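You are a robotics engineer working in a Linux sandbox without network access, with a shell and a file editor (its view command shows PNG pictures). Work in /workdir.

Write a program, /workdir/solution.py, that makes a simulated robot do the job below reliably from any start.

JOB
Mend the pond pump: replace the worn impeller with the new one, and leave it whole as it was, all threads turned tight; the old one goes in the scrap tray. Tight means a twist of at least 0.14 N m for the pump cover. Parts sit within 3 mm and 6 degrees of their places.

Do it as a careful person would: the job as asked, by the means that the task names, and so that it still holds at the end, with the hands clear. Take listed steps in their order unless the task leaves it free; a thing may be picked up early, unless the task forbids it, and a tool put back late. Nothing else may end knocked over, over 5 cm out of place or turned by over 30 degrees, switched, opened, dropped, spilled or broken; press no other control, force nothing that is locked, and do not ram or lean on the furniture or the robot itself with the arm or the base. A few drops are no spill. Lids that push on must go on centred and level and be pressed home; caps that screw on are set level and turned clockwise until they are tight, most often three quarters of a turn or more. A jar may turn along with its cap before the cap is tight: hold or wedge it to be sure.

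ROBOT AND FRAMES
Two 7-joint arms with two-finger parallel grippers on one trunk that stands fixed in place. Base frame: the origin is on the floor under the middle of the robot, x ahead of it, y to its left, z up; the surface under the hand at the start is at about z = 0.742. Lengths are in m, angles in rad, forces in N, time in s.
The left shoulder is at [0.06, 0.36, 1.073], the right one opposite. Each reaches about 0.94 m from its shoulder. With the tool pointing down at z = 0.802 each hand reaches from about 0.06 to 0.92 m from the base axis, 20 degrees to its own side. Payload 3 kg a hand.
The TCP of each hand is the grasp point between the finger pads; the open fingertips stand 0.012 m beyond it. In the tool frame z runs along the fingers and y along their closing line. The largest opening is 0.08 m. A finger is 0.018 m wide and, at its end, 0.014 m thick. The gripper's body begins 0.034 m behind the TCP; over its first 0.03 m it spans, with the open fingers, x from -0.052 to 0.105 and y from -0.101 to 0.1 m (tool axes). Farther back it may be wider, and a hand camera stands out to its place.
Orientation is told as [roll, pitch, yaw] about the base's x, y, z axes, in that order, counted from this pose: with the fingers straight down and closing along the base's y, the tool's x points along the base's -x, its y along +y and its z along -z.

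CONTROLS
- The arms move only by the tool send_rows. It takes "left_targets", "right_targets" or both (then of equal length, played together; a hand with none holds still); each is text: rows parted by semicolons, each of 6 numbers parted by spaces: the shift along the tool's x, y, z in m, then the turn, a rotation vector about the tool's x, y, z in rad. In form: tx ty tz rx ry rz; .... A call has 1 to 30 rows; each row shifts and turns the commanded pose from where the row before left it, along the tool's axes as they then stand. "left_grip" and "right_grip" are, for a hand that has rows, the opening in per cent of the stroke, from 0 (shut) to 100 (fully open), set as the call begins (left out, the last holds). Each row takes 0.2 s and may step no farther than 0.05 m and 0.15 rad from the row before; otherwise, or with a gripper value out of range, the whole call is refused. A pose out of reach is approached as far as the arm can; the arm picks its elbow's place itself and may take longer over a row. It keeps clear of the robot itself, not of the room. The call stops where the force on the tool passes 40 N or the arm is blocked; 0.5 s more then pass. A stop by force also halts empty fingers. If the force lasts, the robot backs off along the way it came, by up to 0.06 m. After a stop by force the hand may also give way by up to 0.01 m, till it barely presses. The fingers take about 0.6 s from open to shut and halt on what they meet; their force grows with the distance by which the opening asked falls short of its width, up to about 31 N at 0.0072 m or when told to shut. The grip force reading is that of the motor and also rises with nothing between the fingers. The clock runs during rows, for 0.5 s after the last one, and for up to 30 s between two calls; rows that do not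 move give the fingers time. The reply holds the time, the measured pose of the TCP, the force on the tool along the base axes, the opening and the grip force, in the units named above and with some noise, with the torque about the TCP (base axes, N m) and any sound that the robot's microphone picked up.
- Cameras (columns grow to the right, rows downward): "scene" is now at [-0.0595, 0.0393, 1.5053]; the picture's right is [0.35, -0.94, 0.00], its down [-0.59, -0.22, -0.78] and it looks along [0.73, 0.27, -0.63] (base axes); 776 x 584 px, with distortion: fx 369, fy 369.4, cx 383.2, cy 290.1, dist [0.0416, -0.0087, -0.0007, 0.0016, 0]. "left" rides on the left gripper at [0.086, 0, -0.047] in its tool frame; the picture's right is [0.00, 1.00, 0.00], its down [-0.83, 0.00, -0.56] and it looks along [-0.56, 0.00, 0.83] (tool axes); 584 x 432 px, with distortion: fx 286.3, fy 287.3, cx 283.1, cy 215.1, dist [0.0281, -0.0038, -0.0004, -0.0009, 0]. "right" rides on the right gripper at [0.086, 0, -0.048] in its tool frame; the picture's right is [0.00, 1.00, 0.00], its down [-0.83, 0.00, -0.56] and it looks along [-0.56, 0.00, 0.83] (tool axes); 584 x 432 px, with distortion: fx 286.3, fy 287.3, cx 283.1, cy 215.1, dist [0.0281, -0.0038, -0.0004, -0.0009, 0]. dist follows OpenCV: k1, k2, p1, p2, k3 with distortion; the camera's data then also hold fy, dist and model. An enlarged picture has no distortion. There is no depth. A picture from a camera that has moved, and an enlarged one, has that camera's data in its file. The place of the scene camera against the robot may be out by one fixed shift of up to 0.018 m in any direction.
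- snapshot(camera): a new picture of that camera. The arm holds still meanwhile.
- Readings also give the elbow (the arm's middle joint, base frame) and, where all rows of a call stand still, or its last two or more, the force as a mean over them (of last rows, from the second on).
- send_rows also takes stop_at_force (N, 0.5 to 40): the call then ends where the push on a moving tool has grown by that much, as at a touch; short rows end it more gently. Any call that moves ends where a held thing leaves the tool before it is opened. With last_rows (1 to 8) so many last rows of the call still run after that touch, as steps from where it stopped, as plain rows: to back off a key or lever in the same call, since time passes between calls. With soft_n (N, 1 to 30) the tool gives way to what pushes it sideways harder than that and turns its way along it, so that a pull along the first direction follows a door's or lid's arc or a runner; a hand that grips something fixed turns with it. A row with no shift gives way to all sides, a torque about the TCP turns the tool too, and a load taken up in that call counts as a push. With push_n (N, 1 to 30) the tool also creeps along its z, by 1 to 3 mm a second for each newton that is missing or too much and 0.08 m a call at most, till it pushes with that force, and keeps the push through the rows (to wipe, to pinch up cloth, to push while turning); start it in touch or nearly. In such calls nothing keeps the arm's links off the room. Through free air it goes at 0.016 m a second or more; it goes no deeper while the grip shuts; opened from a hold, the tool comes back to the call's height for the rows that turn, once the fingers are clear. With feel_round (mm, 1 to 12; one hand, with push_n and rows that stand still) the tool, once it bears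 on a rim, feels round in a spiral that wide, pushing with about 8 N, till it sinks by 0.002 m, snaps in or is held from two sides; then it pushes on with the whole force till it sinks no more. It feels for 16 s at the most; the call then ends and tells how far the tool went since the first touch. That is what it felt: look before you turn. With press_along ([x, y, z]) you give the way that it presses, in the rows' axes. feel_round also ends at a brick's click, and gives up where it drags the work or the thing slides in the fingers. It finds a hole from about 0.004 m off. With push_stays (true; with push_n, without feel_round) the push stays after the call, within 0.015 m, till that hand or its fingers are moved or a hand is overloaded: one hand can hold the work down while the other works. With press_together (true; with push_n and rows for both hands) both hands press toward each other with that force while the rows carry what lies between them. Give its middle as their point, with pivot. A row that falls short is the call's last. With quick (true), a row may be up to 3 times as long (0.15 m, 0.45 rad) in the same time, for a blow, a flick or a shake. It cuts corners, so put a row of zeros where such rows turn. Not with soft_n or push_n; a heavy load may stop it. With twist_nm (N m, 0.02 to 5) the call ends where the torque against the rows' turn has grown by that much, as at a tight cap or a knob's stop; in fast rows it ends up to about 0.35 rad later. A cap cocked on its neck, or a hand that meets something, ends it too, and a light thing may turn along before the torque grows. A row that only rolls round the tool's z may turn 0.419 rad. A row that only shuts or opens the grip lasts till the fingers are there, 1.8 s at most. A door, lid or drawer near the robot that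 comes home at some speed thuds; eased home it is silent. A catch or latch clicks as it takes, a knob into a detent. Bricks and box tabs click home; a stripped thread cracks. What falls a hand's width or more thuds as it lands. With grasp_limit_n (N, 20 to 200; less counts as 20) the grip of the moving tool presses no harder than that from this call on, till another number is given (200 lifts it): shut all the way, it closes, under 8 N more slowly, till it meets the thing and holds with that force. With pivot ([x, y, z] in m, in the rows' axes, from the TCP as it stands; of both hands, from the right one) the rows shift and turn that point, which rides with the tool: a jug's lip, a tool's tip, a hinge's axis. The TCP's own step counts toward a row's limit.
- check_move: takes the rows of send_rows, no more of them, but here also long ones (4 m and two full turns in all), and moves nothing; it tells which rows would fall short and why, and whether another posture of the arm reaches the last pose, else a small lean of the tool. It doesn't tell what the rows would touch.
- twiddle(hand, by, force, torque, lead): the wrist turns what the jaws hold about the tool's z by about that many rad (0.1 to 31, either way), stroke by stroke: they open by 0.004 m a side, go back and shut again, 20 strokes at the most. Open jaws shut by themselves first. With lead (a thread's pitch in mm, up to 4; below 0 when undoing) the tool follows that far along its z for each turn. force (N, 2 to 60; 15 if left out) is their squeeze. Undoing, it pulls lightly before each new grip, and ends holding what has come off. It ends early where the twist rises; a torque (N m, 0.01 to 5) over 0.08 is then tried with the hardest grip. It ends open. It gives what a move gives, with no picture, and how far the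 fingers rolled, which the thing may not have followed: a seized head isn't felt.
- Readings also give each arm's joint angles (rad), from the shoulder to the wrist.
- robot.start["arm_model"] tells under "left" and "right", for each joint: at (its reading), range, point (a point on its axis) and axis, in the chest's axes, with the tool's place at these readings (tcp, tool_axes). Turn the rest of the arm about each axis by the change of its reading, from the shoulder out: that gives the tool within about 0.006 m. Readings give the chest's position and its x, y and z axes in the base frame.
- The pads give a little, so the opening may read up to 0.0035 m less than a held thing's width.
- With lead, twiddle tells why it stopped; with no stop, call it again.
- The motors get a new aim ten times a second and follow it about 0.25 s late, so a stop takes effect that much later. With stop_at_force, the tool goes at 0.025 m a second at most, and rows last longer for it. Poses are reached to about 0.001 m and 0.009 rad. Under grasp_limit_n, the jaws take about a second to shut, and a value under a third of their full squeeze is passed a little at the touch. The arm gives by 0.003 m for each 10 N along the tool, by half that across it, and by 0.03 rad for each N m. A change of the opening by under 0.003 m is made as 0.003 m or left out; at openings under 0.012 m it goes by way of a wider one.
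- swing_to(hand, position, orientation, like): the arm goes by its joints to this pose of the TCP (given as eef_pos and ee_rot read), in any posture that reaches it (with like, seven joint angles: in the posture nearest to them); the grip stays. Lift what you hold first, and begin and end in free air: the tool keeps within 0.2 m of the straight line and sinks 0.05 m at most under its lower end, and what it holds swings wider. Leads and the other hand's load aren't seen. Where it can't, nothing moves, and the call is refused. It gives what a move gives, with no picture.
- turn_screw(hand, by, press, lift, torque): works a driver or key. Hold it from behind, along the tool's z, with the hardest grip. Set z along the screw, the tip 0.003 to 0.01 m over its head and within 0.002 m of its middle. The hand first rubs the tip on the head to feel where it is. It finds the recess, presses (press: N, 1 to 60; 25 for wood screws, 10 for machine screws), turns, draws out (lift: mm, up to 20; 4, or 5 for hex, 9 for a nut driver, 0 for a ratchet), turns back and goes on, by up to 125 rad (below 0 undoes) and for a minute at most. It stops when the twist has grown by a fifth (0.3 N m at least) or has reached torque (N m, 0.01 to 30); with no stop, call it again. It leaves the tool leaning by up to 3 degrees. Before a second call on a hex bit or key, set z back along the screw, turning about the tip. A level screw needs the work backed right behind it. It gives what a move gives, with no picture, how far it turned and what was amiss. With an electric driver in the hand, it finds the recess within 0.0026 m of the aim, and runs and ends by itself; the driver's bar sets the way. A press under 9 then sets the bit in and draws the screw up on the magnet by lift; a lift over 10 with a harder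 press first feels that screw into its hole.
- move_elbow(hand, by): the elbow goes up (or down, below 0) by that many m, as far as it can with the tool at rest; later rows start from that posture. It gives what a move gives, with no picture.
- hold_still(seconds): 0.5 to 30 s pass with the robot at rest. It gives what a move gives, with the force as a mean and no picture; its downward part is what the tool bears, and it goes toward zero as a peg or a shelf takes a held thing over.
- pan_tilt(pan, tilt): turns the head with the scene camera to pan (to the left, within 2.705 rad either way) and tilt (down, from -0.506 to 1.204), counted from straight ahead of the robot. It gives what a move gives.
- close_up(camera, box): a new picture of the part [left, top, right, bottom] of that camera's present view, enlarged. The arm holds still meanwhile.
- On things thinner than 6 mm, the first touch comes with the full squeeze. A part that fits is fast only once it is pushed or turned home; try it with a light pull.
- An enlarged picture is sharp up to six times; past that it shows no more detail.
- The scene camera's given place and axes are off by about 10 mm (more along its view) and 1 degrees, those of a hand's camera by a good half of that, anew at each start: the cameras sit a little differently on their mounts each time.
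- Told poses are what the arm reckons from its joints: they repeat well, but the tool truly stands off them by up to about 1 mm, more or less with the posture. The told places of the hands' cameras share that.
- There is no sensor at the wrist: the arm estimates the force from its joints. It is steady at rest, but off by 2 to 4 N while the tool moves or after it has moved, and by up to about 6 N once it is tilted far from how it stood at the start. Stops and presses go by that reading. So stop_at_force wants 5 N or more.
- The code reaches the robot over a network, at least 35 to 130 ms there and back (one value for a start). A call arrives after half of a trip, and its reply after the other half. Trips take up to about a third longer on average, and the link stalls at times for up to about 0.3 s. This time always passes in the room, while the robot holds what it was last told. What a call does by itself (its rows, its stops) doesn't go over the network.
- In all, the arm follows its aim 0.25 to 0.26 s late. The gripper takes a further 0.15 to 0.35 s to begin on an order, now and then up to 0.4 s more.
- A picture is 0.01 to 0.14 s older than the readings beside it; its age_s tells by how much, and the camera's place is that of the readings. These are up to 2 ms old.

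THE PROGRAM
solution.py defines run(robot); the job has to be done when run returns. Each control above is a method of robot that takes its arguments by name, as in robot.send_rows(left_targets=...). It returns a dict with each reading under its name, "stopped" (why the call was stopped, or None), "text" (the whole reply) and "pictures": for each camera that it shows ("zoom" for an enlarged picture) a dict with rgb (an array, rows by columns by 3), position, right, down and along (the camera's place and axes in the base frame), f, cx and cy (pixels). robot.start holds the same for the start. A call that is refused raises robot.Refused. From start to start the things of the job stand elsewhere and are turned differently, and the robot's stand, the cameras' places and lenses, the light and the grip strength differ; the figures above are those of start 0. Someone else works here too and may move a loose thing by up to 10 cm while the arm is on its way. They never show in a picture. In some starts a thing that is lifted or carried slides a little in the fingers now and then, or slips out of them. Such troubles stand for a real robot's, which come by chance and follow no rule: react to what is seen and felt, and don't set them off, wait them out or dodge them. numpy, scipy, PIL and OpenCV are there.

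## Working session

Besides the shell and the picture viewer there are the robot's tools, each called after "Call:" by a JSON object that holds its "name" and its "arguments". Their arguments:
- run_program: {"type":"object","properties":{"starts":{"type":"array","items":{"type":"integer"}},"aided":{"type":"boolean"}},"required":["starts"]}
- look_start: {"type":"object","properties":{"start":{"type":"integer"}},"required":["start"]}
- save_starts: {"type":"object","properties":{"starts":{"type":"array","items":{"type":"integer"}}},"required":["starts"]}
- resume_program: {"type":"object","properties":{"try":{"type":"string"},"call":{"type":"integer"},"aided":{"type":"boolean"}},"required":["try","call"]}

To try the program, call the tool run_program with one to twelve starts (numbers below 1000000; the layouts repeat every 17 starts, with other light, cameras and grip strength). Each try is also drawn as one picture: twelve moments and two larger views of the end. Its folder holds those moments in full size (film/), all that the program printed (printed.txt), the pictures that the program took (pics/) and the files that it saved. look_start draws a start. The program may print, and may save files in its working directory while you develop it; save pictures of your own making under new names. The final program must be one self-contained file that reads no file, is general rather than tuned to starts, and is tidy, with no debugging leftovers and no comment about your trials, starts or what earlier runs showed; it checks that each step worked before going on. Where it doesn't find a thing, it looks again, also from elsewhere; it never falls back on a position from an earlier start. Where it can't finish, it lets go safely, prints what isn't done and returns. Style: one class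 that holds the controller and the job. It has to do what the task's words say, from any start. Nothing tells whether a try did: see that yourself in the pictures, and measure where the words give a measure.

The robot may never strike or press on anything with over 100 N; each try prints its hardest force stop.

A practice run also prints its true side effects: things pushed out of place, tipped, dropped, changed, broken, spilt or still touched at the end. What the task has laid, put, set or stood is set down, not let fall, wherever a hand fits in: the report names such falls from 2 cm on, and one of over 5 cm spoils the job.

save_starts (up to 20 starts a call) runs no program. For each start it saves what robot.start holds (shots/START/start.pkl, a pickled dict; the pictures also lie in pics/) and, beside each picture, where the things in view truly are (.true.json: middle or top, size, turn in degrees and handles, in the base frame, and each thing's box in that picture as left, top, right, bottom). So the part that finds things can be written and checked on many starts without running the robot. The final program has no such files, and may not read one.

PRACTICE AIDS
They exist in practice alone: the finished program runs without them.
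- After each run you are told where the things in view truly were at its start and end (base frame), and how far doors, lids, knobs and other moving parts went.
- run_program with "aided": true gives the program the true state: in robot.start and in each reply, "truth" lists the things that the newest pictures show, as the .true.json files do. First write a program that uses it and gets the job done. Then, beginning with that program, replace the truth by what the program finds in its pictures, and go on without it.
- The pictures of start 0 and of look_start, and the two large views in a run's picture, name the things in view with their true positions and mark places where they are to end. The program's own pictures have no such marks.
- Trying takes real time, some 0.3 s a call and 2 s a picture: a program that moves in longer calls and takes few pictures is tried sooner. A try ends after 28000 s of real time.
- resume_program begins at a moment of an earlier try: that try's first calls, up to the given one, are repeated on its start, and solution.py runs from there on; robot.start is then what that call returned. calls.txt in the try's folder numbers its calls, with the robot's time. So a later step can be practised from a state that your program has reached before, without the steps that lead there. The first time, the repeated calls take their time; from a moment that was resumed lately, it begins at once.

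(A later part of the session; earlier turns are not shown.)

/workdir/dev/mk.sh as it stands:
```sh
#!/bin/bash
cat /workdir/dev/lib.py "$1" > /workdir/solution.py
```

```bash
cd /workdir; grep -E '^(above|near|down|grip|pull|still)' runs/004_start2/printed.txt | cut -c1-150; ls runs/004_start2/pics/*.png; cat > /tmp/ov3.py <<'EOF'
import json,pickle,numpy as np,os
for s in sorted(map(int,os.listdir('shots')),key=lambda s:(s%17,s)):
    st=pickle.load(open(f'shots/{s}/start.pkl','rb'))
    th={}
    for c in ('scene','left','right'):
        for t in json.load(open(f'shots/{s}/pics/000_{c}.true.json'))['things']:
            if 'centre' in t: th[t['name']]=t
    print(s,' | '.join(f"{k[:6]} {th[k]['centre'][:2]} {th[k]['yaw']} {th[k]['tilt']}" for k in ('strainer cage','new impeller','scrap tray','spares holder') if k in th), st['left_eef_pos'])
EOF
python3 /tmp/ov3.py
cat > dev/mont.py <<'EOF'
import sys
from PIL import Image, ImageDraw
out=sys.argv[1]; cols=int(sys.argv[2]); w=int(sys.argv[3]); fs=sys.argv[4:]
h=int(w*0.75)
W=Image.new('RGB',(w*cols,h*((len(fs)+cols-1)//cols)))
for i,f in enumerate(fs):
    im=Image.open(f).convert('RGB'); k=min(w/im.width,h/im.height); im=im.resize((int(im.width*k),int(im.height*k)),Image.LANCZOS)
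    ImageDraw.Draw(im).text((3,3),'/'.join(f.split('/')[-3::2]),fill='yellow')
    W.paste(im,((i%cols)*w,(i//cols)*h))
W.save(out)
EOF
python3 dev/mont.py /tmp/m.png 3 520 $(ls runs/004_start2/pics/*.png | tail -n +4)
```

```text
above t 2.0 p [0.6699, -0.0494, 0.9506] r [-0.002, 0.0, -0.001] F [0.4, -1.5, 0.4] T [0.22, -0.05, -0.09] gap 0.08 0.1 stop None ["right joints allow 
above2 t 2.7 p [0.67, -0.0502, 0.949] r [0.0, 0.0, 0.0] F [0.1, 0.1, 0.7] T [-0.05, 0.01, 0.04] gap 0.08 0.1 stop None ["right joints allow a turn abo
still t 4.1 p [0.6699, -0.0502, 0.9491] r [0.0, 0.0, 0.0] F [0.1, 0.1, 0.6] T [-0.06, 0.0, 0.04] gap 0.08 0.0 stop None ["right joints allow a turn ab
near t 5.1 p [0.6402, -0.0499, 0.8999] r [0.0, -0.002, 0.0] F [2.4, -0.1, 0.4] T [0.12, 0.23, -0.21] gap 0.08 0.0 stop None ["right joints allow a tur
near t 5.9 p [0.6702, -0.05, 0.9008] r [0.0, 0.002, 0.0] F [0.3, 0.0, 0.1] T [-0.16, -0.08, -0.12] gap 0.08 0.1 stop None ["right joints allow a turn 
down t 7.0 p [0.6706, -0.0502, 0.8574] r [0.0, -0.002, 0.0] F [0.9, 0.5, 0.5] T [-0.16, 0.08, -0.12] gap 0.08 0.0 stop None ["right joints allow a tur
grip t 9.6 p [0.6705, -0.05, 0.8573] r [0.0, -0.002, 0.0] F [0.7, 0.5, 0.3] T [-0.16, 0.07, -0.13] gap 0.0559 20.6 stop None ["right joints allow a tu
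pull t 11.2 p [0.6705, -0.05, 0.8573] r [0.0, 0.0, 0.0] F [1.0, 0.8, -5.1] T [-0.16, 0.05, -0.13] gap 0.0559 20.2 stop None ["right joints allow a tur
pull t 12.7 p [0.6705, -0.05, 0.8573] r [0.0, 0.0, 0.0] F [1.1, 1.1, -11.1] T [-0.14, 0.05, -0.12] gap 0.0559 20.0 stop None ["right joints allow a tu
pull t 14.3 p [0.6705, -0.05, 0.8574] r [0.0, 0.0, 0.0] F [1.0, 1.3, -17.2] T [-0.14, 0.05, -0.13] gap 0.0559 19.6 stop None ["right joints allow a tu
pull t 15.8 p [0.6706, -0.05, 0.865] r [0.0, -0.002, 0.0] F [1.0, 0.8, 1.0] T [0.09, -0.01, -0.23] gap 0.0559 19.9 stop None ["right joints allow a tu
pull t 17.4 p [0.6703, -0.05, 0.8668] r [0.0, -0.002, 0.0] F [1.1, 0.4, -0.2] T [0.1, 0.1, -0.26] gap 0.0559 20.3 stop None ["right joints allow a tur
pull t 18.9 p [0.6703, -0.05, 0.8691] r [0.0, -0.002, 0.0] F [1.9, 0.0, -0.6] T [0.06, 0.16, -0.16] gap 0.0559 19.2 stop None ["right joints allow a t
pull t 20.5 p [0.6702, -0.0499, 0.8713] r [0.0, -0.002, 0.0] F [-0.2, 0.1, -1.4] T [0.1, -0.02, -0.18] gap 0.0559 19.6 stop None ["right joints allow 
pull t 22.0 p [0.6702, -0.0499, 0.8733] r [0.0, -0.002, 0.0] F [0.9, 0.1, -1.9] T [0.02, 0.17, -0.46] gap 0.0559 20.4 stop None ["right joints allow a
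runs/004_start2/pics/000_left.png
runs/004_start2/pics/000_right.png
runs/004_start2/pics/000_scene.png
runs/004_start2/pics/004_right.png
runs/004_start2/pics/007_right.png
runs/004_start2/pics/011_right.png
runs/004_start2/pics/024_scene.png
runs/004_start2/pics/025_zoom.png
runs/004_start2/pics/026_right.png
runs/004_start2/pics/027_zoom.png
0 strain [0.77, 0.05] -90.0 0 | new im [0.668, -0.037] 158.0 0 | scrap  [0.651, 0.285] -60.0 0 | spares [0.755, -0.159] -65.0 0 [0.5992, 0.3404, 1.0552]
17 strain [0.77, 0.05] -90.0 0 | new im [0.668, -0.037] 158.0 0 | scrap  [0.651, 0.285] -60.0 0 | spares [0.755, -0.159] -65.0 0 [0.5878, 0.3114, 1.1102]
1 strain [0.77, -0.1] -90.0 0 | new im [0.816, -0.241] 70.0 0 | scrap  [0.674, 0.157] -72.0 0 | spares [0.667, -0.293] -67.0 0 [0.6032, 0.185, 1.1184]
18 strain [0.77, -0.1] -90.0 0 | new im [0.816, -0.241] 70.0 0 | scrap  [0.674, 0.157] -72.0 0 | spares [0.667, -0.293] -67.0 0 [0.5324, 0.2153, 1.1105]
2 strain [0.67, -0.05] -90.0 0 | new im [0.562, -0.165] 164.0 0 | scrap  [0.739, 0.189] -54.0 0 | spares [0.674, -0.206] -87.0 0 [0.6334, 0.1761, 1.0851]
19 strain [0.67, -0.05] -90.0 0 | new im [0.562, -0.165] 164.0 0 | scrap  [0.739, 0.189] -54.0 0 | spares [0.674, -0.206] -87.0 0 [0.5969, 0.2227, 1.0269]
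3 strain [0.77, 0.0] -90.0 0 | new im [0.608, -0.239] 137.0 81 | scrap  [0.676, 0.297] -57.0 0 | spares [0.673, -0.153] -126.0 0 [0.6163, 0.2088, 1.0239]
20 strain [0.77, 0.0] -90.0 0 | new im [0.608, -0.239] 137.0 81 | scrap  [0.676, 0.297] -57.0 0 | spares [0.673, -0.153] -126.0 0 [0.5091, 0.2515, 1.0249]
37 strain [0.77, 0.0] -90.0 0 | new im [0.608, -0.239] 137.0 81 | scrap  [0.676, 0.297] -57.0 0 | spares [0.673, -0.153] -126.0 0 [0.5448, 0.2753, 1.0362]
54 strain [0.77, 0.0] -90.0 0 | new im [0.608, -0.239] 137.0 81 | scrap  [0.676, 0.297] -57.0 0 | spares [0.673, -0.153] -126.0 0 [0.5455, 0.2011, 1.0674]
71 strain [0.77, 0.0] -90.0 0 | new im [0.608, -0.239] 137.0 81 | scrap  [0.676, 0.297] -57.0 0 | spares [0.673, -0.153] -126.0 0 [0.5245, 0.2801, 1.024]
4 strain [0.72, 0.0] -90.0 0 | new im [0.619, -0.073] 45.0 0 | scrap  [0.575, 0.257] -87.0 0 | spares [0.638, -0.209] -111.0 0 [0.4992, 0.287, 1.0259]
21 strain [0.72, 0.0] -90.0 0 | new im [0.619, -0.073] 45.0 0 | scrap  [0.575, 0.257] -87.0 0 | spares [0.638, -0.209] -111.0 0 [0.513, 0.2878, 1.0393]
5 strain [0.67, -0.15] -90.0 0 | new im [0.538, -0.364] 7.0 0 | scrap  [0.723, 0.023] -67.0 0 | spares [0.585, -0.377] -116.0 0 [0.6558, 0.1549, 1.0304]
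22 strain [0.67, -0.15] -90.0 0 | new im [0.539, -0.364] 7.0 0 | scrap  [0.723, 0.023] -67.0 0 | spares [0.586, -0.377] -116.0 0 [0.6747, 0.1741, 1.1304]
6 strain [0.77, 0.0] -90.0 0 | new im [0.823, -0.146] -33.0 0 | scrap  [0.84, 0.198] -112.0 0 | spares [0.622, -0.062] -91.0 0 [0.6243, 0.3148, 1.0754]
23 strain [0.77, 0.0] -90.0 0 | new im [0.823, -0.146] -33.0 0 | spares [0.622, -0.062] -91.0 0 [0.4971, 0.2458, 1.0697]
7 strain [0.67, -0.05] -90.0 0 | new im [0.606, -0.186] 93.0 0 | scrap  [0.738, 0.141] -71.0 0 | spares [0.555, -0.188] -92.0 0 [0.5577, 0.1402, 1.0997]
24 strain [0.67, -0.05] -90.0 0 | new im [0.606, -0.186] 93.0 0 | scrap  [0.738, 0.141] -71.0 0 | spares [0.555, -0.188] -92.0 0 [0.4837, 0.2129, 1.0777]
8 strain [0.77, -0.05] -90.0 0 | new im [0.686, -0.249] 119.0 0 | scrap  [0.785, 0.122] -110.0 0 | spares [0.74, -0.266] -70.0 0 [0.6223, 0.2472, 1.0916]
25 strain [0.77, -0.05] -90.0 0 | new im [0.686, -0.249] 119.0 0 | scrap  [0.785, 0.123] -110.0 0 | spares [0.74, -0.266] -70.0 0 [0.5491, 0.1934, 1.1217]
9 strain [0.77, -0.05] -90.0 0 | new im [0.653, -0.225] 82.0 0 | scrap  [0.666, 0.2] -112.0 0 | spares [0.851, -0.285] -113.0 0 [0.5218, 0.177, 1.1313]
26 strain [0.77, -0.05] -90.0 0 | new im [0.653, -0.225] 82.0 0 | scrap  [0.666, 0.2] -112.0 0 | spares [0.851, -0.285] -113.0 0 [0.549, 0.2525, 1.0296]
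10 strain [0.67, -0.1] -90.0 0 | new im [0.58, -0.33] 155.0 0 | scrap  [0.64, 0.161] -91.0 0 | spares [0.771, -0.324] -93.0 0 [0.4968, 0.1322, 1.0746]
27 strain [0.67, -0.1] -90.0 0 | new im [0.58, -0.33] 155.0 0 | scrap  [0.64, 0.161] -91.0 0 | spares [0.771, -0.324] -93.0 0 [0.6237, 0.1202, 1.1268]
11 strain [0.62, 0.0] -90.0 0 | new im [0.685, -0.117] -46.0 0 | scrap  [0.685, 0.16] -86.0 0 | spares [0.538, -0.123] -79.0 0 [0.548, 0.2392, 1.0671]
28 strain [0.62, 0.0] -90.0 0 | new im [0.685, -0.117] -46.0 0 | scrap  [0.685, 0.16] -86.0 0 | spares [0.538, -0.123] -79.0 0 [0.4916, 0.2033, 1.1104]
12 strain [0.72, 0.0] -90.0 0 | new im [0.758, -0.1] -11.0 0 | scrap  [0.621, 0.192] -53.0 0 | spares [0.572, -0.072] -118.0 0 [0.5025, 0.2125, 1.1247]
29 strain [0.72, 0.0] -90.0 0 | new im [0.758, -0.1] -11.0 0 | scrap  [0.621, 0.192] -53.0 0 | spares [0.572, -0.072] -118.0 0 [0.4842, 0.2173, 1.0712]
13 strain [0.72, -0.05] -90.0 0 | new im [0.617, -0.279] -108.0 0 | scrap  [0.592, 0.197] -89.0 0 | spares [0.783, -0.238] -72.0 0 [0.6312, 0.2136, 1.0499]
30 strain [0.72, -0.05] -90.0 0 | new im [0.617, -0.279] -108.0 0 | scrap  [0.592, 0.197] -89.0 0 | spares [0.783, -0.238] -72.0 0 [0.6127, 0.2355, 1.1079]
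14 strain [0.72, -0.1] -90.0 0 | new im [0.593, -0.24] 1.0 0 | scrap  [0.747, 0.122] -60.0 0 | spares [0.705, -0.266] -105.0 0 [0.6114, 0.179, 1.1001]
31 strain [0.72, -0.1] -90.0 0 | new im [0.593, -0.24] 1.0 0 | scrap  [0.747, 0.122] -60.0 0 | spares [0.705, -0.266] -105.0 0 [0.6837, 0.1232, 1.1299]
15 strain [0.72, -0.05] -90.0 0 | new im [0.748, 0.041] -78.0 0 | scrap  [0.653, 0.231] -104.0 0 | spares [0.73, -0.217] -56.0 0 [0.5109, 0.2241, 1.0877]
32 strain [0.72, -0.05] -90.0 0 | new im [0.748, 0.041] -78.0 0 | scrap  [0.653, 0.231] -104.0 0 | spares [0.73, -0.217] -56.0 0 [0.5763, 0.3069, 1.0808]
16 strain [0.57, -0.1] -90.0 0 | new im [0.625, -0.23] -34.0 0 | scrap  [0.614, 0.178] -62.0 0 | spares [0.491, -0.263] -95.0 0 [0.6362, 0.1472, 1.1194]
33 strain [0.57, -0.1] -90.0 0 | new im [0.625, -0.23] -34.0 0 | scrap  [0.614, 0.178] -62.0 0 | spares [0.491, -0.263] -95.0 0 [0.5997, 0.1867, 1.0351]
```

View /tmp/m.png

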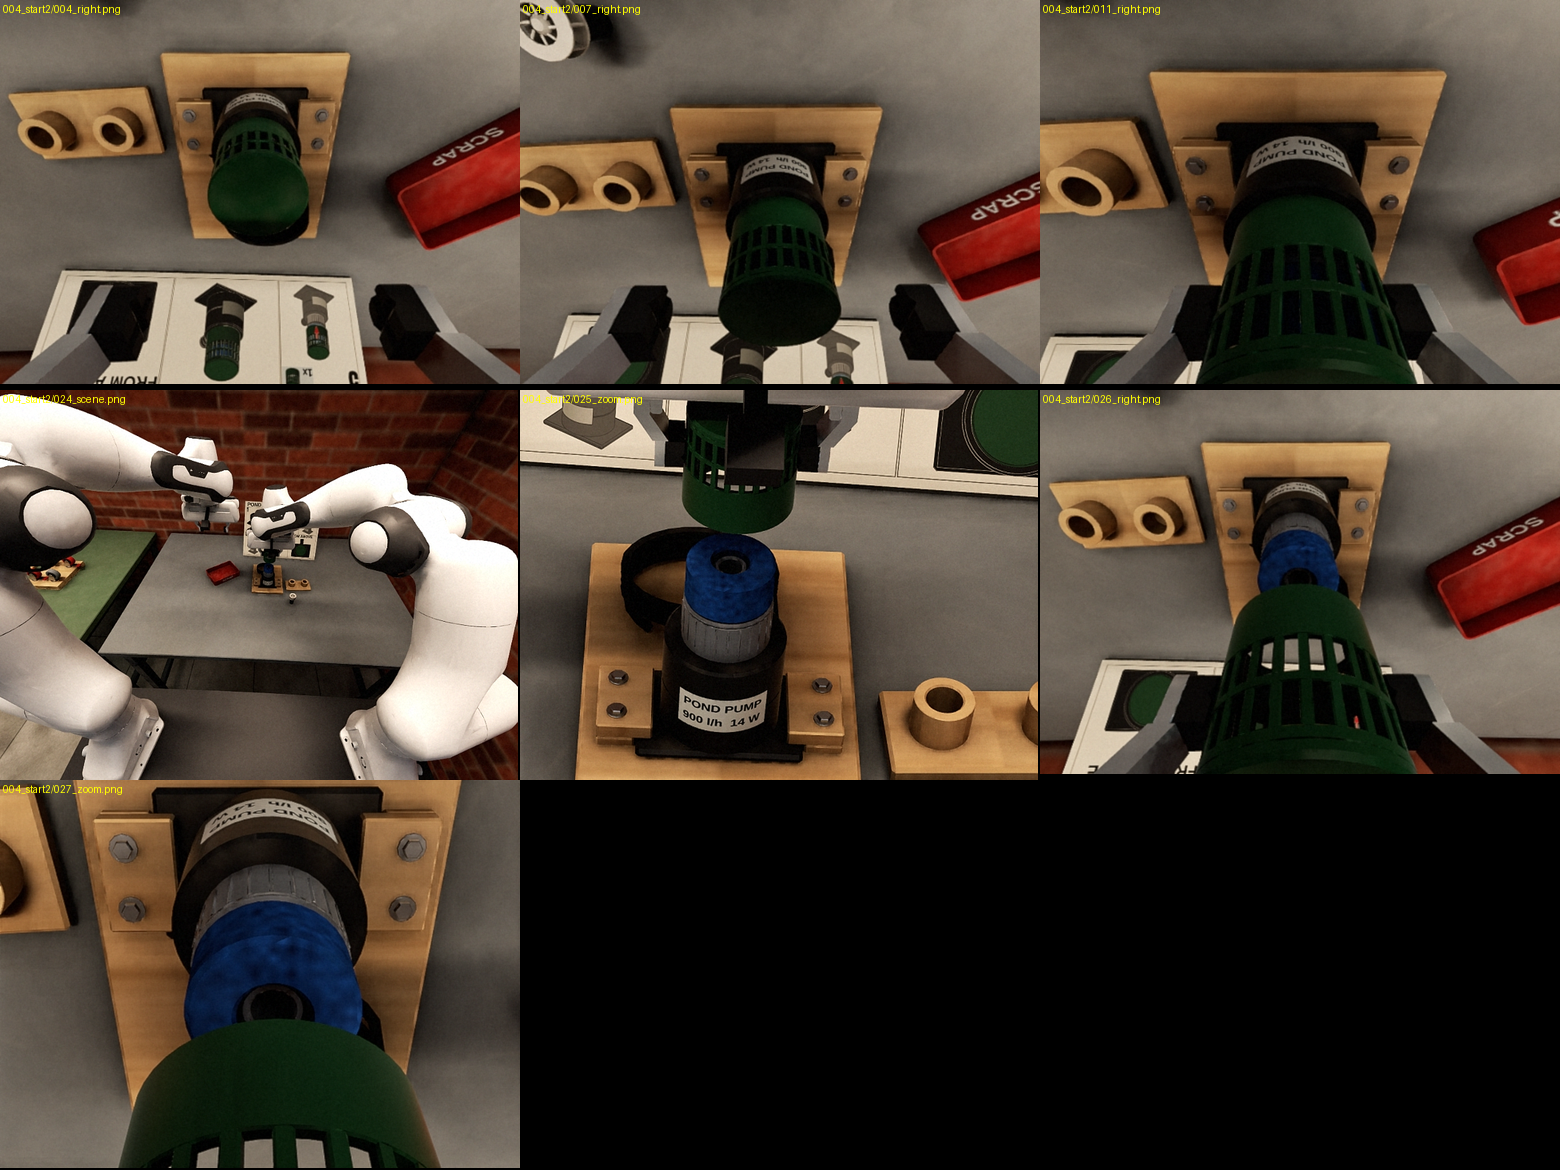

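```bash
cd /workdir; cat > dev/lib.py <<'EOF'
import numpy as np, cv2, pickle
from scipy.spatial.transform import Rotation as Rot
np.set_printoptions(precision=4,suppress=True)
R0 = np.diag([-1.0, 1.0, -1.0])
Z6=np.zeros(6)
def ori(yaw=0., pitch=0., roll=0.):
    return Rot.from_euler('xyz',[roll,pitch,yaw]).as_matrix() @ R0
class Dev:
    def __init__(s, robot):
        s.r=robot; s.st=dict(robot.start); s.truth={}; s.note(robot.start)
        s.cmd={h:s.pose(h) for h in ('left','right')}
    def note(s, rep):
        s.st.update({k:v for k,v in rep.items()})
        for t in rep.get('truth',[]) or []:
            if 'centre' in t: s.truth[t['name']]=t
        return rep
    def call(s,name,**kw):
        return s.note(getattr(s.r,name)(**kw))
    def pose(s,h):
        return np.array(s.st[h+'_eef_pos']), Rot.from_euler('xyz',s.st[h+'_ee_rot']).as_matrix()@R0
    def sync(s,h): s.cmd[h]=s.pose(h)
    def show(s,h,tag):
        st=s.st
        extra=[l for l in st['text'].split('\n') if not l.startswith(('left_','right_','chest','head','t:')) and 'allow a turn' not in l]
        print(tag,'t',st['t'],'p',st[h+'_eef_pos'],'e',np.round((s.pose(h)[0]-s.cmd[h][0])*1000,1),'r',st[h+'_ee_rot'],'F',st[h+'_ft_force'],'T',st[h+'_torque'],'gap',st[h+'_finger_gap'],st[h+'_grip_force'],'stop',st['stopped'],extra)
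    def rows(s,p0,Ra,p1,Rb,step,astep):
        rv=Rot.from_matrix(Ra.T@Rb).as_rotvec()
        n=int(max(1,np.ceil(np.linalg.norm(p1-p0)/step),np.ceil(np.linalg.norm(rv)/astep)))
        out=[];R=Ra
        for i in range(n):
            out.append(np.r_[R.T@(p1-p0)/n, rv/n]); R=R@Rot.from_rotvec(rv/n).as_matrix()
        return out
    def send(s,h,rows,grip=None,**kw):
        a={h+'_targets':'; '.join(' '.join('%.6f'%v for v in r) for r in rows)}
        if grip is not None: a[h+'_grip']=grip
        rep=s.call('send_rows',**a,**kw)
        p,R=s.cmd[h]
        for r in rows:
            p=p+R@np.array(r[:3]); R=R@Rot.from_rotvec(r[3:]).as_matrix()
        s.cmd[h]=(p,R)
        if rep['stopped'] or 'out of reach' in rep['text'] or 'push_n' in kw or 'soft_n' in kw: s.sync(h)
        return rep
    def move(s,h,p,R=None,step=0.035,astep=0.12,grip=None,still=0,**kw):
        p0,Ra=s.cmd[h]
        rows=s.rows(p0,Ra,np.array(p,float),Ra if R is None else R,step,astep)+[np.zeros(6)]*still
        while rows:
            rep=s.send(h,rows[:30],grip,**kw); rows=rows[30:]
            if rep['stopped']: break
        return rep
    def grip(s,h,g,n=4,**kw):
        return s.send(h,[np.zeros(6)]*n,g,**kw)
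    def tr(s,*names):
        for n,t in s.truth.items():
            if not names or any(x in n for x in names): print('   TRUE',n,t['centre'],t['size'],t['yaw'],t['tilt'],t['foot_top_z'])
    def zoom_at(s,cam,pt,rad):
        c=s.call('snapshot',camera=cam)['pictures'][cam]
        d=np.array(pt)-c['position']; z=d@c['along']
        u=c['cx']+c['f']*d@c['right']/z; v=c['cy']+c['f']*d@c['down']/z; r=c['f']*rad/z
        H,W=c['rgb'].shape[:2]
        return s.call('close_up',camera=cam,box=[int(max(0,u-r*1.33)),int(max(0,v-r)),int(min(W,u+r*1.33)),int(min(H,v+r))])
EOF
cat > dev/e2.py <<'EOF'
def run(robot):
    d=Dev(robot); h='right'
    x,y=0.67,-0.05
    # cage off
    d.move(h,[x,y,0.92],ori()); d.move(h,[x,y,0.858],step=0.015)
    d.grip(h,0,grasp_limit_n=20); d.show(h,'grip')
    d.move(h,[x,y,0.875],step=0.002); d.show(h,'pull')
    d.move(h,[x,y,0.93],step=0.015)
    d.move(h,[0.48,-0.05,0.93]); d.move(h,[0.48,-0.05,0.79],step=0.02,still=3); d.show(h,'hover')
    d.move(h,[0.48,-0.05,0.765],step=0.002,stop_at_force=6); d.show(h,'touch')
    d.grip(h,None); d.show(h,'still')
    d.grip(h,100); d.show(h,'open')
    d.move(h,[0.48,-0.05,0.93],ori(),still=3); d.show(h,'up')
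    d.move(h,[x,y,0.93],ori(),still=3); d.show(h,'over')
    d.zoom_at(h,[x,y,0.86],0.04); d.tr()
    d.move(h,[x,y,0.867],step=0.015,grip=75,still=2); d.show(h,'at ring')
    for g in (62,58,54,50):
        d.grip(h,g); d.show(h,'ring grip %d'%g)
    d.zoom_at(h,[x,y,0.86],0.04)
    for i in range(5):
        d.send(h,[[0,0,-0.001,0,0,0]]*2+[Z6]*3); d.show(h,'pull')
    d.move(h,[x,y,0.93],step=0.005,still=3); d.show(h,'ring up')
    d.zoom_at('scene',[x,y,0.88],0.07); d.tr('ring','cover')
    d.zoom_at(h,[x,y,0.86],0.05)
EOF
dev/mk.sh dev/e2.py
```

```text
(no output)
```

Call:
{"name": "run_program", "arguments": {"starts": [2], "aided": true}}

```text
start 2: the program ran to its end; ended at 44 s after 31 calls; force stops 0; side effects: pp foam is still touched; picture: runs/006_start2/film.png
truly, at the start (base frame, m): new impeller middle [0.562, -0.165, 0.769], turned 164.0 degrees; filter ring middle [0.67, -0.05, 0.862], turned -90.0 degrees; pump cover middle [0.67, -0.05, 0.847], turned -90.0 degrees; strainer cage middle [0.67, -0.05, 0.851], turned -90.0 degrees; scrap tray top [0.739, 0.189, 0.746], turned -54.0 degrees; spares holder middle [0.674, -0.206, 0.76], turned -87.0 degrees; scrap tray middle [0.739, 0.189, 0.757], turned -54.0 degrees
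truly, at the end (base frame, m): new impeller middle [0.562, -0.165, 0.769], turned 164.0 degrees; filter ring middle [0.67, -0.05, 0.924], turned -90.0 degrees; pump cover middle [0.67, -0.05, 0.847], turned -90.0 degrees; strainer cage middle [0.48, -0.05, 0.77], turned -90.0 degrees; scrap tray top [0.739, 0.189, 0.746], turned -54.0 degrees; spares holder middle [0.674, -0.206, 0.76], turned -87.0 degrees; scrap tray middle [0.739, 0.189, 0.757], turned -54.0 degrees; pond pump leaflet middle [0.995, -0.12, 0.875], turned -93.0 degrees
 0.08 0.1 stop None []
   TRUE new impeller [0.562, -0.165, 0.769] [0.031, 0.031, 0.053] 164.0 0 [0.742, 0.795]
   TRUE filter ring [0.67, -0.05, 0.862] [0.047, 0.047, 0.024] -90.0 0 [0.85, 0.874]
   TRUE pump cover [0.67, -0.05, 0.847] [0.048, 0.048, 0.047] -90.0 0 [0.823, 0.87]
   TRUE strainer cage [0.48, -0.05, 0.77] [0.056, 0.056, 0.056] -90.0 0 [0.742, 0.798]
   TRUE spares holder [0.674, -0.206, 0.76] [0.124, 0.064, 0.036] -87.0 0 [0.742, 0.778]
   TRUE scrap tray [0.739, 0.189, 0.757] [0.15, 0.11, 0.03] -54.0 0 [0.742, 0.772]
   TRUE pond pump leaflet [0.995, -0.12, 0.875] [0.42, 0.193, 0.265] -93.0 0 [0.742, 1.007]
at ring t 26.6 p [0.6701, -0.0501, 0.8668] e [ 0.1 -0.1 -0.2] r [-0.002, 0.002, -0.001] F [1.4, 0.1, 1.4] T [0.03, 0.12, -0.02] gap 0.0598 0.0 stop None []
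ring grip 62 t 28.6 p [0.67, -0.0501, 0.8668] e [ 0.  -0.1 -0.2] r [-0.002, 0.002, -0.001] F [1.3, 0.0, 1.4] T [0.03, 0.11, -0.03] gap 0.0498 0.1 stop None []
ring grip 58 t 29.9 p [0.67, -0.0501, 0.8669] e [ 0.  -0.1 -0.1] r [-0.002, 0.002, -0.001] F [1.5, 0.3, 1.4] T [0.04, 0.12, -0.02] gap 0.0468 0.3 stop None []
ring grip 54 t 31.3 p [0.67, -0.05, 0.8669] e [ 0.   0.  -0.1] r [0.0, 0.002, -0.001] F [1.7, 0.3, 1.4] T [0.05, 0.06, 0.02] gap 0.0458 10.4 stop None []
ring grip 50 t 32.6 p [0.67, -0.0499, 0.8669] e [ 0.   0.1 -0.1] r [-0.002, 0.002, -0.001] F [1.6, -0.2, 1.1] T [0.05, 0.05, 0.02] gap 0.0466 22.3 stop None []
pull t 34.3 p [0.6702, -0.0501, 0.8688] e [ 0.2 -0.1 -0.2] r [0.0, 0.002, -0.001] F [2.0, 0.4, -0.7] T [-0.09, 0.04, 0.0] gap 0.0466 22.6 stop None []
pull t 35.8 p [0.6701, -0.0503, 0.8711] e [ 0.1 -0.3  0.1] r [0.0, 0.002, -0.001] F [1.2, -0.3, -1.2] T [0.11, 0.19, -0.11] gap 0.0466 22.5 stop None []
pull t 37.4 p [0.6703, -0.0501, 0.8729] e [ 0.3 -0.1 -0.1] r [0.0, 0.002, -0.001] F [1.8, -0.1, -2.1] T [0.24, 0.18, -0.27] gap 0.0466 22.8 stop None []
pull t 38.9 p [0.67, -0.05, 0.8743] e [ 0.   0.  -0.7] r [0.0, 0.002, -0.001] F [1.4, 0.3, -1.8] T [0.04, 0.17, -0.23] gap 0.0466 22.5 stop None []
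pull t 40.5 p [0.6698, -0.0503, 0.8765] e [-0.2 -0.3 -0.5] r [0.0, 0.002, -0.001] F [1.4, 0.4, -1.2] T [-0.02, 0.18, -0.2] gap 0.0466 22.7 stop None []
ring up t 43.8 p [0.6704, -0.05, 0.9294] e [ 0.4  0.  -0.6] r [0.0, 0.002, -0.001] F [0.7, 0.6, -2.4] T [0.03, 0.25, -0.29] gap 0.0466 22.5 stop None []
   TRUE filter ring [0.67, -0.05, 0.924] [0.047, 0.047, 0.024] -90.0 0 [0.912, 0.936]
   TRUE pump cover [0.67, -0.05, 0.847] [0.048, 0.048, 0.047] -90.0 0 [0.823, 0.87]
```

```bash
cd /workdir; R=$(ls -d runs/* | tail -1); cat $R/printed.txt; tail -3 $R/calls.txt; python3 dev/mont.py /tmp/m.png 2 700 $(ls $R/pics/*zoom.png)
```

```text
grip t 6.3 p [0.6704, -0.05, 0.8578] e [ 0.4 -0.  -0.2] r [0.0, -0.002, 0.0] F [1.1, -0.3, 1.4] T [0.0, 0.25, 0.07] gap 0.0559 19.9 stop None []
pull t 8.6 p [0.6704, -0.0497, 0.8752] e [0.4 0.3 0.2] r [0.0, -0.002, 0.0] F [1.8, 0.1, -0.7] T [-0.01, 0.19, -0.2] gap 0.0559 19.8 stop None ['heard: pop']
hover t 14.6 p [0.4804, -0.0495, 0.7904] e [0.4 0.5 0.4] r [0.0, -0.002, 0.0] F [0.9, 0.1, 0.4] T [0.02, 0.02, -0.02] gap 0.0561 20.3 stop None []
touch t 17.0 p [0.4803, -0.0496, 0.7765] e [0. 0. 0.] r [0.0, -0.002, 0.0] F [0.9, 0.4, 0.6] T [0.1, 0.12, 0.02] gap 0.0561 20.0 stop stopped in row 9 (right hand): the force on the tool changed by as much as was asked; the commanded pose now lies on the row's line, as far along as the tool got ["stopped in row 9 (right hand): the force on the tool changed by as much as was asked; the commanded pose now lies on the row's line, as far along as the tool got"]
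still t 18.3 p [0.4804, -0.0497, 0.7765] e [ 0.1 -0.1  0. ] r [0.0, -0.002, 0.0] F [0.9, 0.3, 0.5] T [0.1, 0.13, 0.02] gap 0.0561 20.1 stop None []
open t 20.1 p [0.4804, -0.0496, 0.7765] e [0.1 0.  0. ] r [0.0, 0.0, 0.0] F [0.9, 0.3, 0.6] T [0.1, 0.13, 0.02] gap 0.08 0.2 stop None []
up t 22.2 p [0.4798, -0.0508, 0.9301] e [-0.2 -0.8  0.1] r [0.0, 0.0, 0.0] F [0.9, -0.5, -0.6] T [0.01, -0.02, -0.33] gap 0.08 0.2 stop None []
over t 24.6 p [0.6701, -0.0504, 0.9294] e [ 0.1 -0.4 -0.6] r [0.0, -0.002, 0.0] F [0.5, 0.6, -0.2] T [-0.1, -0.08, -0.32] gap 0.08 0.1 stop None []
   TRUE new impeller [0.562, -0.165, 0.769] [0.031, 0.031, 0.053] 164.0 0 [0.742, 0.795]
   TRUE filter ring [0.67, -0.05, 0.862] [0.047, 0.047, 0.024] -90.0 0 [0.85, 0.874]
   TRUE pump cover [0.67, -0.05, 0.847] [0.048, 0.048, 0.047] -90.0 0 [0.823, 0.87]
   TRUE strainer cage [0.48, -0.05, 0.77] [0.056, 0.056, 0.056] -90.0 0 [0.742, 0.798]
   TRUE spares holder [0.674, -0.206, 0.76] [0.124, 0.064, 0.036] -87.0 0 [0.742, 0.778]
   TRUE scrap tray [0.739, 0.189, 0.757] [0.15, 0.11, 0.03] -54.0 0 [0.742, 0.772]
   TRUE pond pump leaflet [0.995, -0.12, 0.875] [0.42, 0.193, 0.265] -93.0 0 [0.742, 1.007]
at ring t 26.6 p [0.6701, -0.0501, 0.8668] e [ 0.1 -0.1 -0.2] r [-0.002, 0.002, -0.001] F [1.4, 0.1, 1.4] T [0.03, 0.12, -0.02] gap 0.0598 0.0 stop None []
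ring grip 62 t 28.6 p [0.67, -0.0501, 0.8668] e [ 0.  -0.1 -0.2] r [-0.002, 0.002, -0.001] F [1.3, 0.0, 1.4] T [0.03, 0.11, -0.03] gap 0.0498 0.1 stop None []
ring grip 58 t 29.9 p [0.67, -0.0501, 0.8669] e [ 0.  -0.1 -0.1] r [-0.002, 0.002, -0.001] F [1.5, 0.3, 1.4] T [0.04, 0.12, -0.02] gap 0.0468 0.3 stop None []
ring grip 54 t 31.3 p [0.67, -0.05, 0.8669] e [ 0.   0.  -0.1] r [0.0, 0.002, -0.001] F [1.7, 0.3, 1.4] T [0.05, 0.06, 0.02] gap 0.0458 10.4 stop None []
ring grip 50 t 32.6 p [0.67, -0.0499, 0.8669] e [ 0.   0.1 -0.1] r [-0.002, 0.002, -0.001] F [1.6, -0.2, 1.1] T [0.05, 0.05, 0.02] gap 0.0466 22.3 stop None []
pull t 34.3 p [0.6702, -0.0501, 0.8688] e [ 0.2 -0.1 -0.2] r [0.0, 0.002, -0.001] F [2.0, 0.4, -0.7] T [-0.09, 0.04, 0.0] gap 0.0466 22.6 stop None []
pull t 35.8 p [0.6701, -0.0503, 0.8711] e [ 0.1 -0.3  0.1] r [0.0, 0.002, -0.001] F [1.2, -0.3, -1.2] T [0.11, 0.19, -0.11] gap 0.0466 22.5 stop None []
pull t 37.4 p [0.6703, -0.0501, 0.8729] e [ 0.3 -0.1 -0.1] r [0.0, 0.002, -0.001] F [1.8, -0.1, -2.1] T [0.24, 0.18, -0.27] gap 0.0466 22.8 stop None []
pull t 38.9 p [0.67, -0.05, 0.8743] e [ 0.   0.  -0.7] r [0.0, 0.002, -0.001] F [1.4, 0.3, -1.8] T [0.04, 0.17, -0.23] gap 0.0466 22.5 stop None []
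pull t 40.5 p [0.6698, -0.0503, 0.8765] e [-0.2 -0.3 -0.5] r [0.0, 0.002, -0.001] F [1.4, 0.4, -1.2] T [-0.02, 0.18, -0.2] gap 0.0466 22.7 stop None []
ring up t 43.8 p [0.6704, -0.05, 0.9294] e [ 0.4  0.  -0.6] r [0.0, 0.002, -0.001] F [0.7, 0.6, -2.4] T [0.03, 0.25, -0.29] gap 0.0466 22.5 stop None []
   TRUE filter ring [0.67, -0.05, 0.924] [0.047, 0.047, 0.024] -90.0 0 [0.912, 0.936]
   TRUE pump cover [0.67, -0.05, 0.847] [0.048, 0.048, 0.047] -90.0 0 [0.823, 0.87]
29 43.9 s close_up
30 44.0 s snapshot
31 44.0 s close_up
```

View /tmp/m.png

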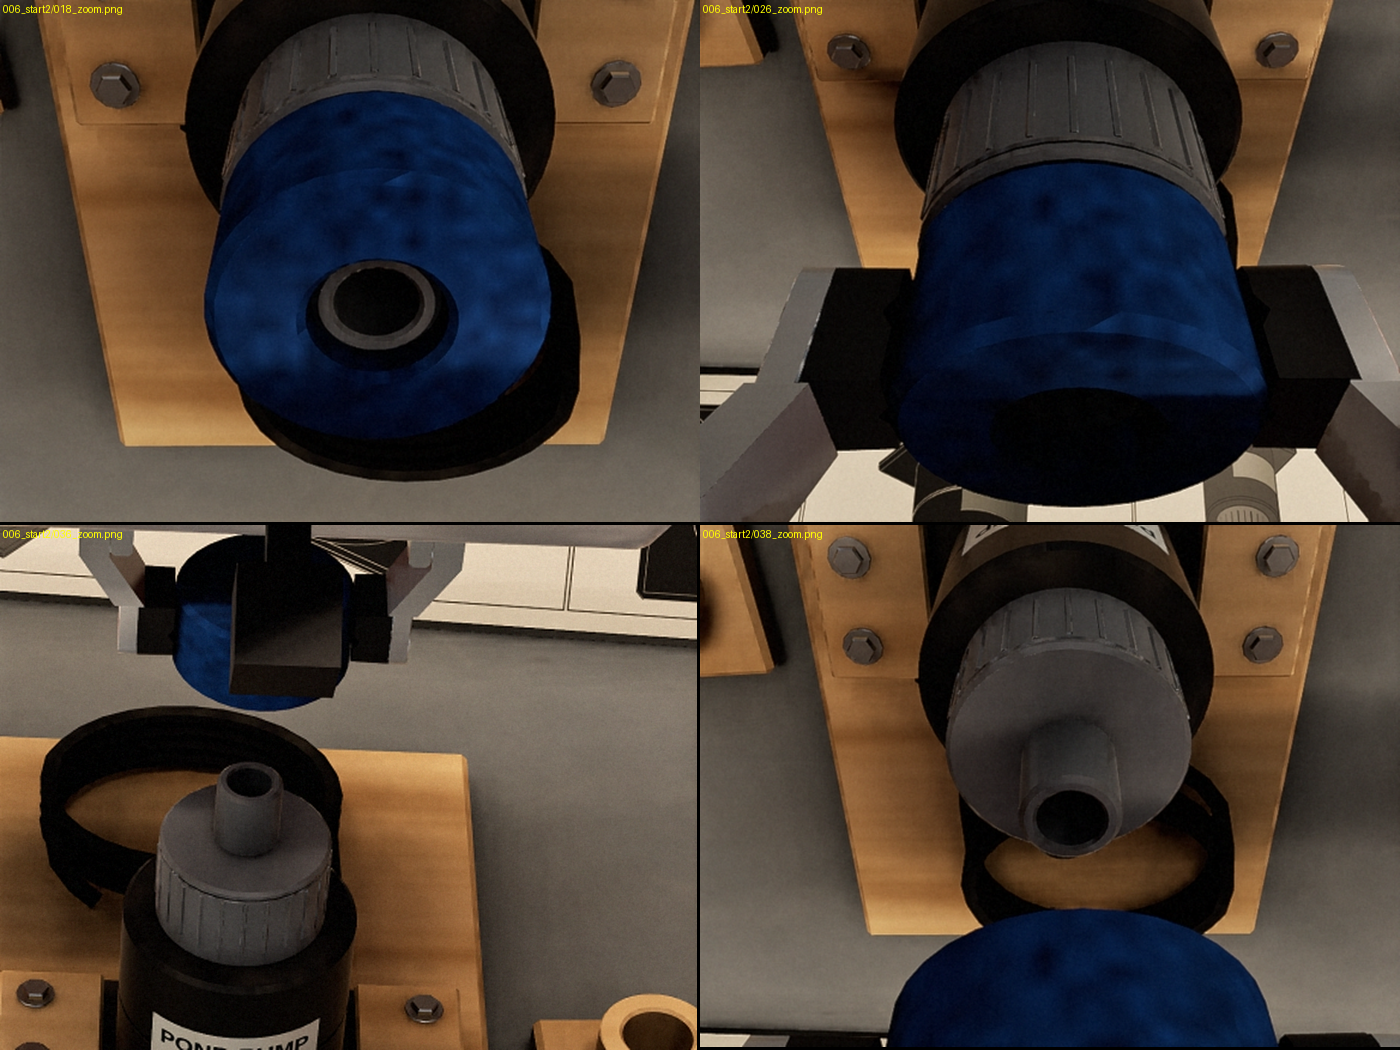

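```bash
cd /workdir; cat > dev/e3.py <<'EOF'
def run(robot):
    d=Dev(robot); h='right'
    x,y=0.67,-0.05
    d.move(h,[0.48,0.06,0.93],ori()); d.move(h,[0.48,0.06,0.77],step=0.02,still=2); d.show(h,'hover')
    d.move(h,[0.48,0.06,0.75],step=0.002,stop_at_force=6); d.show(h,'touch')
    d.grip(h,80); d.show(h,'open')
    d.move(h,[0.48,0.06,0.93],ori(),still=1); d.show(h,'up')
    d.move(h,[x,y,0.93],ori(yaw=-1.5),still=1); d.show(h,'over'); print(d.st['text'])
    d.move(h,[x,y,0.842],step=0.015,still=3); d.show(h,'at cover')
    d.grip(h,0,grasp_limit_n=200); d.show(h,'grip')
    d.grip(h,None); d.show(h,'still')
    for i in range(6):
        d.send(h,[[0,0,0,0,0,-0.01]]*2+[Z6]*3); d.show(h,'turn')
    d.call('snapshot',camera=h); d.tr('cover')
    for i in range(10):
        d.send(h,[[0,0,0,0,0,-0.1]]*5+[Z6]*3); d.show(h,'turn')
        d.call('snapshot',camera=h); d.tr('cover')
    print(d.st['text'])
EOF
dev/mk.sh dev/e3.py
```

```text
(no output)
```

Call:
{"name": "resume_program", "arguments": {"try": "006_start2", "call": 31, "aided": true}}

```text
start 2: the program ran to its end; ended at 94 s after 36 calls; force stops 0; side effects: pp cover is still touched; picture: runs/007_start2/film.png
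truly, at the start (base frame, m): new impeller middle [0.562, -0.165, 0.769], turned 164.0 degrees; filter ring middle [0.67, -0.05, 0.862], turned -90.0 degrees; pump cover middle [0.67, -0.05, 0.847], turned -90.0 degrees; strainer cage middle [0.67, -0.05, 0.851], turned -90.0 degrees; scrap tray top [0.739, 0.189, 0.746], turned -54.0 degrees; spares holder middle [0.674, -0.206, 0.76], turned -87.0 degrees; scrap tray middle [0.739, 0.189, 0.757], turned -54.0 degrees
truly, at the end (base frame, m): new impeller middle [0.562, -0.165, 0.769], turned 164.0 degrees; filter ring middle [0.48, 0.06, 0.754], turned -90.0 degrees; pump cover middle [0.67, -0.05, 0.848], turned -158.0 degrees; strainer cage middle [0.48, -0.05, 0.77], turned -89.0 degrees; scrap tray top [0.739, 0.189, 0.746], turned -54.0 degrees; spares holder middle [0.674, -0.206, 0.76], turned -87.0 degrees; scrap tray middle [0.739, 0.189, 0.757], turned -54.0 degrees; pond pump leaflet middle [0.995, -0.12, 0.875], turned -93.0 degrees
 -0.37] gap 0.0473 34.2 stop None []
   TRUE pump cover [0.67, -0.05, 0.847] [0.048, 0.048, 0.047] -84.0 0 [0.823, 0.87]
turn t 74.2 p [0.6708, -0.0511, 0.8405] e [ 0.8 -1.1 -1.5] r [0.002, 0.01, -0.88] F [3.5, 1.7, 0.4] T [0.06, 0.03, -0.13] gap 0.0473 34.6 stop None []
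   TRUE pump cover [0.67, -0.05, 0.847] [0.048, 0.048, 0.047] -55.0 0 [0.823, 0.87]
turn t 76.4 p [0.6711, -0.0506, 0.8406] e [ 1.1 -0.6 -1.4] r [0.002, 0.006, -0.382] F [5.0, -0.1, 0.4] T [-0.09, 0.06, 0.04] gap 0.0473 34.3 stop None []
   TRUE pump cover [0.67, -0.05, 0.847] [0.048, 0.048, 0.047] -27.0 0 [0.823, 0.87]
turn t 78.6 p [0.6712, -0.0502, 0.841] e [ 1.2 -0.2 -1. ] r [0.005, 0.002, 0.124] F [7.4, 3.1, -0.4] T [-0.2, 0.46, 0.1] gap 0.0473 34.2 stop None []
   TRUE pump cover [0.67, -0.05, 0.847] [0.048, 0.048, 0.047] 2.0 0 [0.824, 0.871]
turn t 80.8 p [0.671, -0.0497, 0.8411] e [ 1.   0.3 -0.9] r [0.004, -0.004, 0.623] F [7.0, 2.8, 0.6] T [-0.02, 0.22, -0.14] gap 0.0473 34.0 stop None []
   TRUE pump cover [0.67, -0.05, 0.847] [0.048, 0.048, 0.047] 31.0 0 [0.824, 0.871]
turn t 83.0 p [0.6708, -0.049, 0.841] e [ 0.8  1.  -1. ] r [0.003, -0.007, 1.124] F [7.3, 5.9, 0.8] T [0.21, 0.13, -0.31] gap 0.0473 33.7 stop None []
   TRUE pump cover [0.67, -0.05, 0.847] [0.048, 0.048, 0.047] 60.0 0 [0.824, 0.871]
turn t 85.2 p [0.6703, -0.0491, 0.8411] e [ 0.3  0.9 -0.9] r [0.002, -0.009, 1.625] F [2.2, 2.9, 1.6] T [0.08, -0.08, -0.24] gap 0.0473 34.0 stop None []
   TRUE pump cover [0.67, -0.05, 0.848] [0.048, 0.048, 0.047] 88.0 0 [0.824, 0.871]
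turn t 87.4 p [0.6698, -0.0492, 0.8413] e [-0.2  0.8 -0.7] r [0.0, -0.009, 2.124] F [-0.4, 1.8, 1.9] T [0.03, 0.26, -0.23] gap 0.0473 34.1 stop None []
   TRUE pump cover [0.67, -0.05, 0.848] [0.048, 0.048, 0.047] 117.0 0 [0.824, 0.871]
turn t 89.6 p [0.6691, -0.0495, 0.8414] e [-0.9  0.5 -0.6] r [-0.002, -0.003, 2.625] F [-1.8, 0.0, 4.5] T [0.01, 0.44, -0.04] gap 0.0473 33.9 stop None []
   TRUE pump cover [0.67, -0.05, 0.848] [0.048, 0.048, 0.047] 146.0 0 [0.824, 0.871]
turn t 91.8 p [0.6692, -0.0504, 0.8416] e [-0.8 -0.4 -0.4] r [-0.005, -0.004, 3.121] F [-2.6, 1.6, 2.9] T [-0.16, 0.2, -0.26] gap 0.0473 33.8 stop None []
   TRUE pump cover [0.67, -0.05, 0.848] [0.048, 0.048, 0.047] 174.0 0 [0.825, 0.872]
turn t 94.0 p [0.6693, -0.0509, 0.8417] e [-0.7 -0.9 -0.3] r [-0.007, 0.0, -2.665] F [-4.0, 1.5, 4.4] T [-0.28, 0.11, -0.16] gap 0.0473 33.6 stop None []
   TRUE pump cover [0.67, -0.05, 0.848] [0.048, 0.048, 0.047] -158.0 0 [0.825, 0.872]
taken
```

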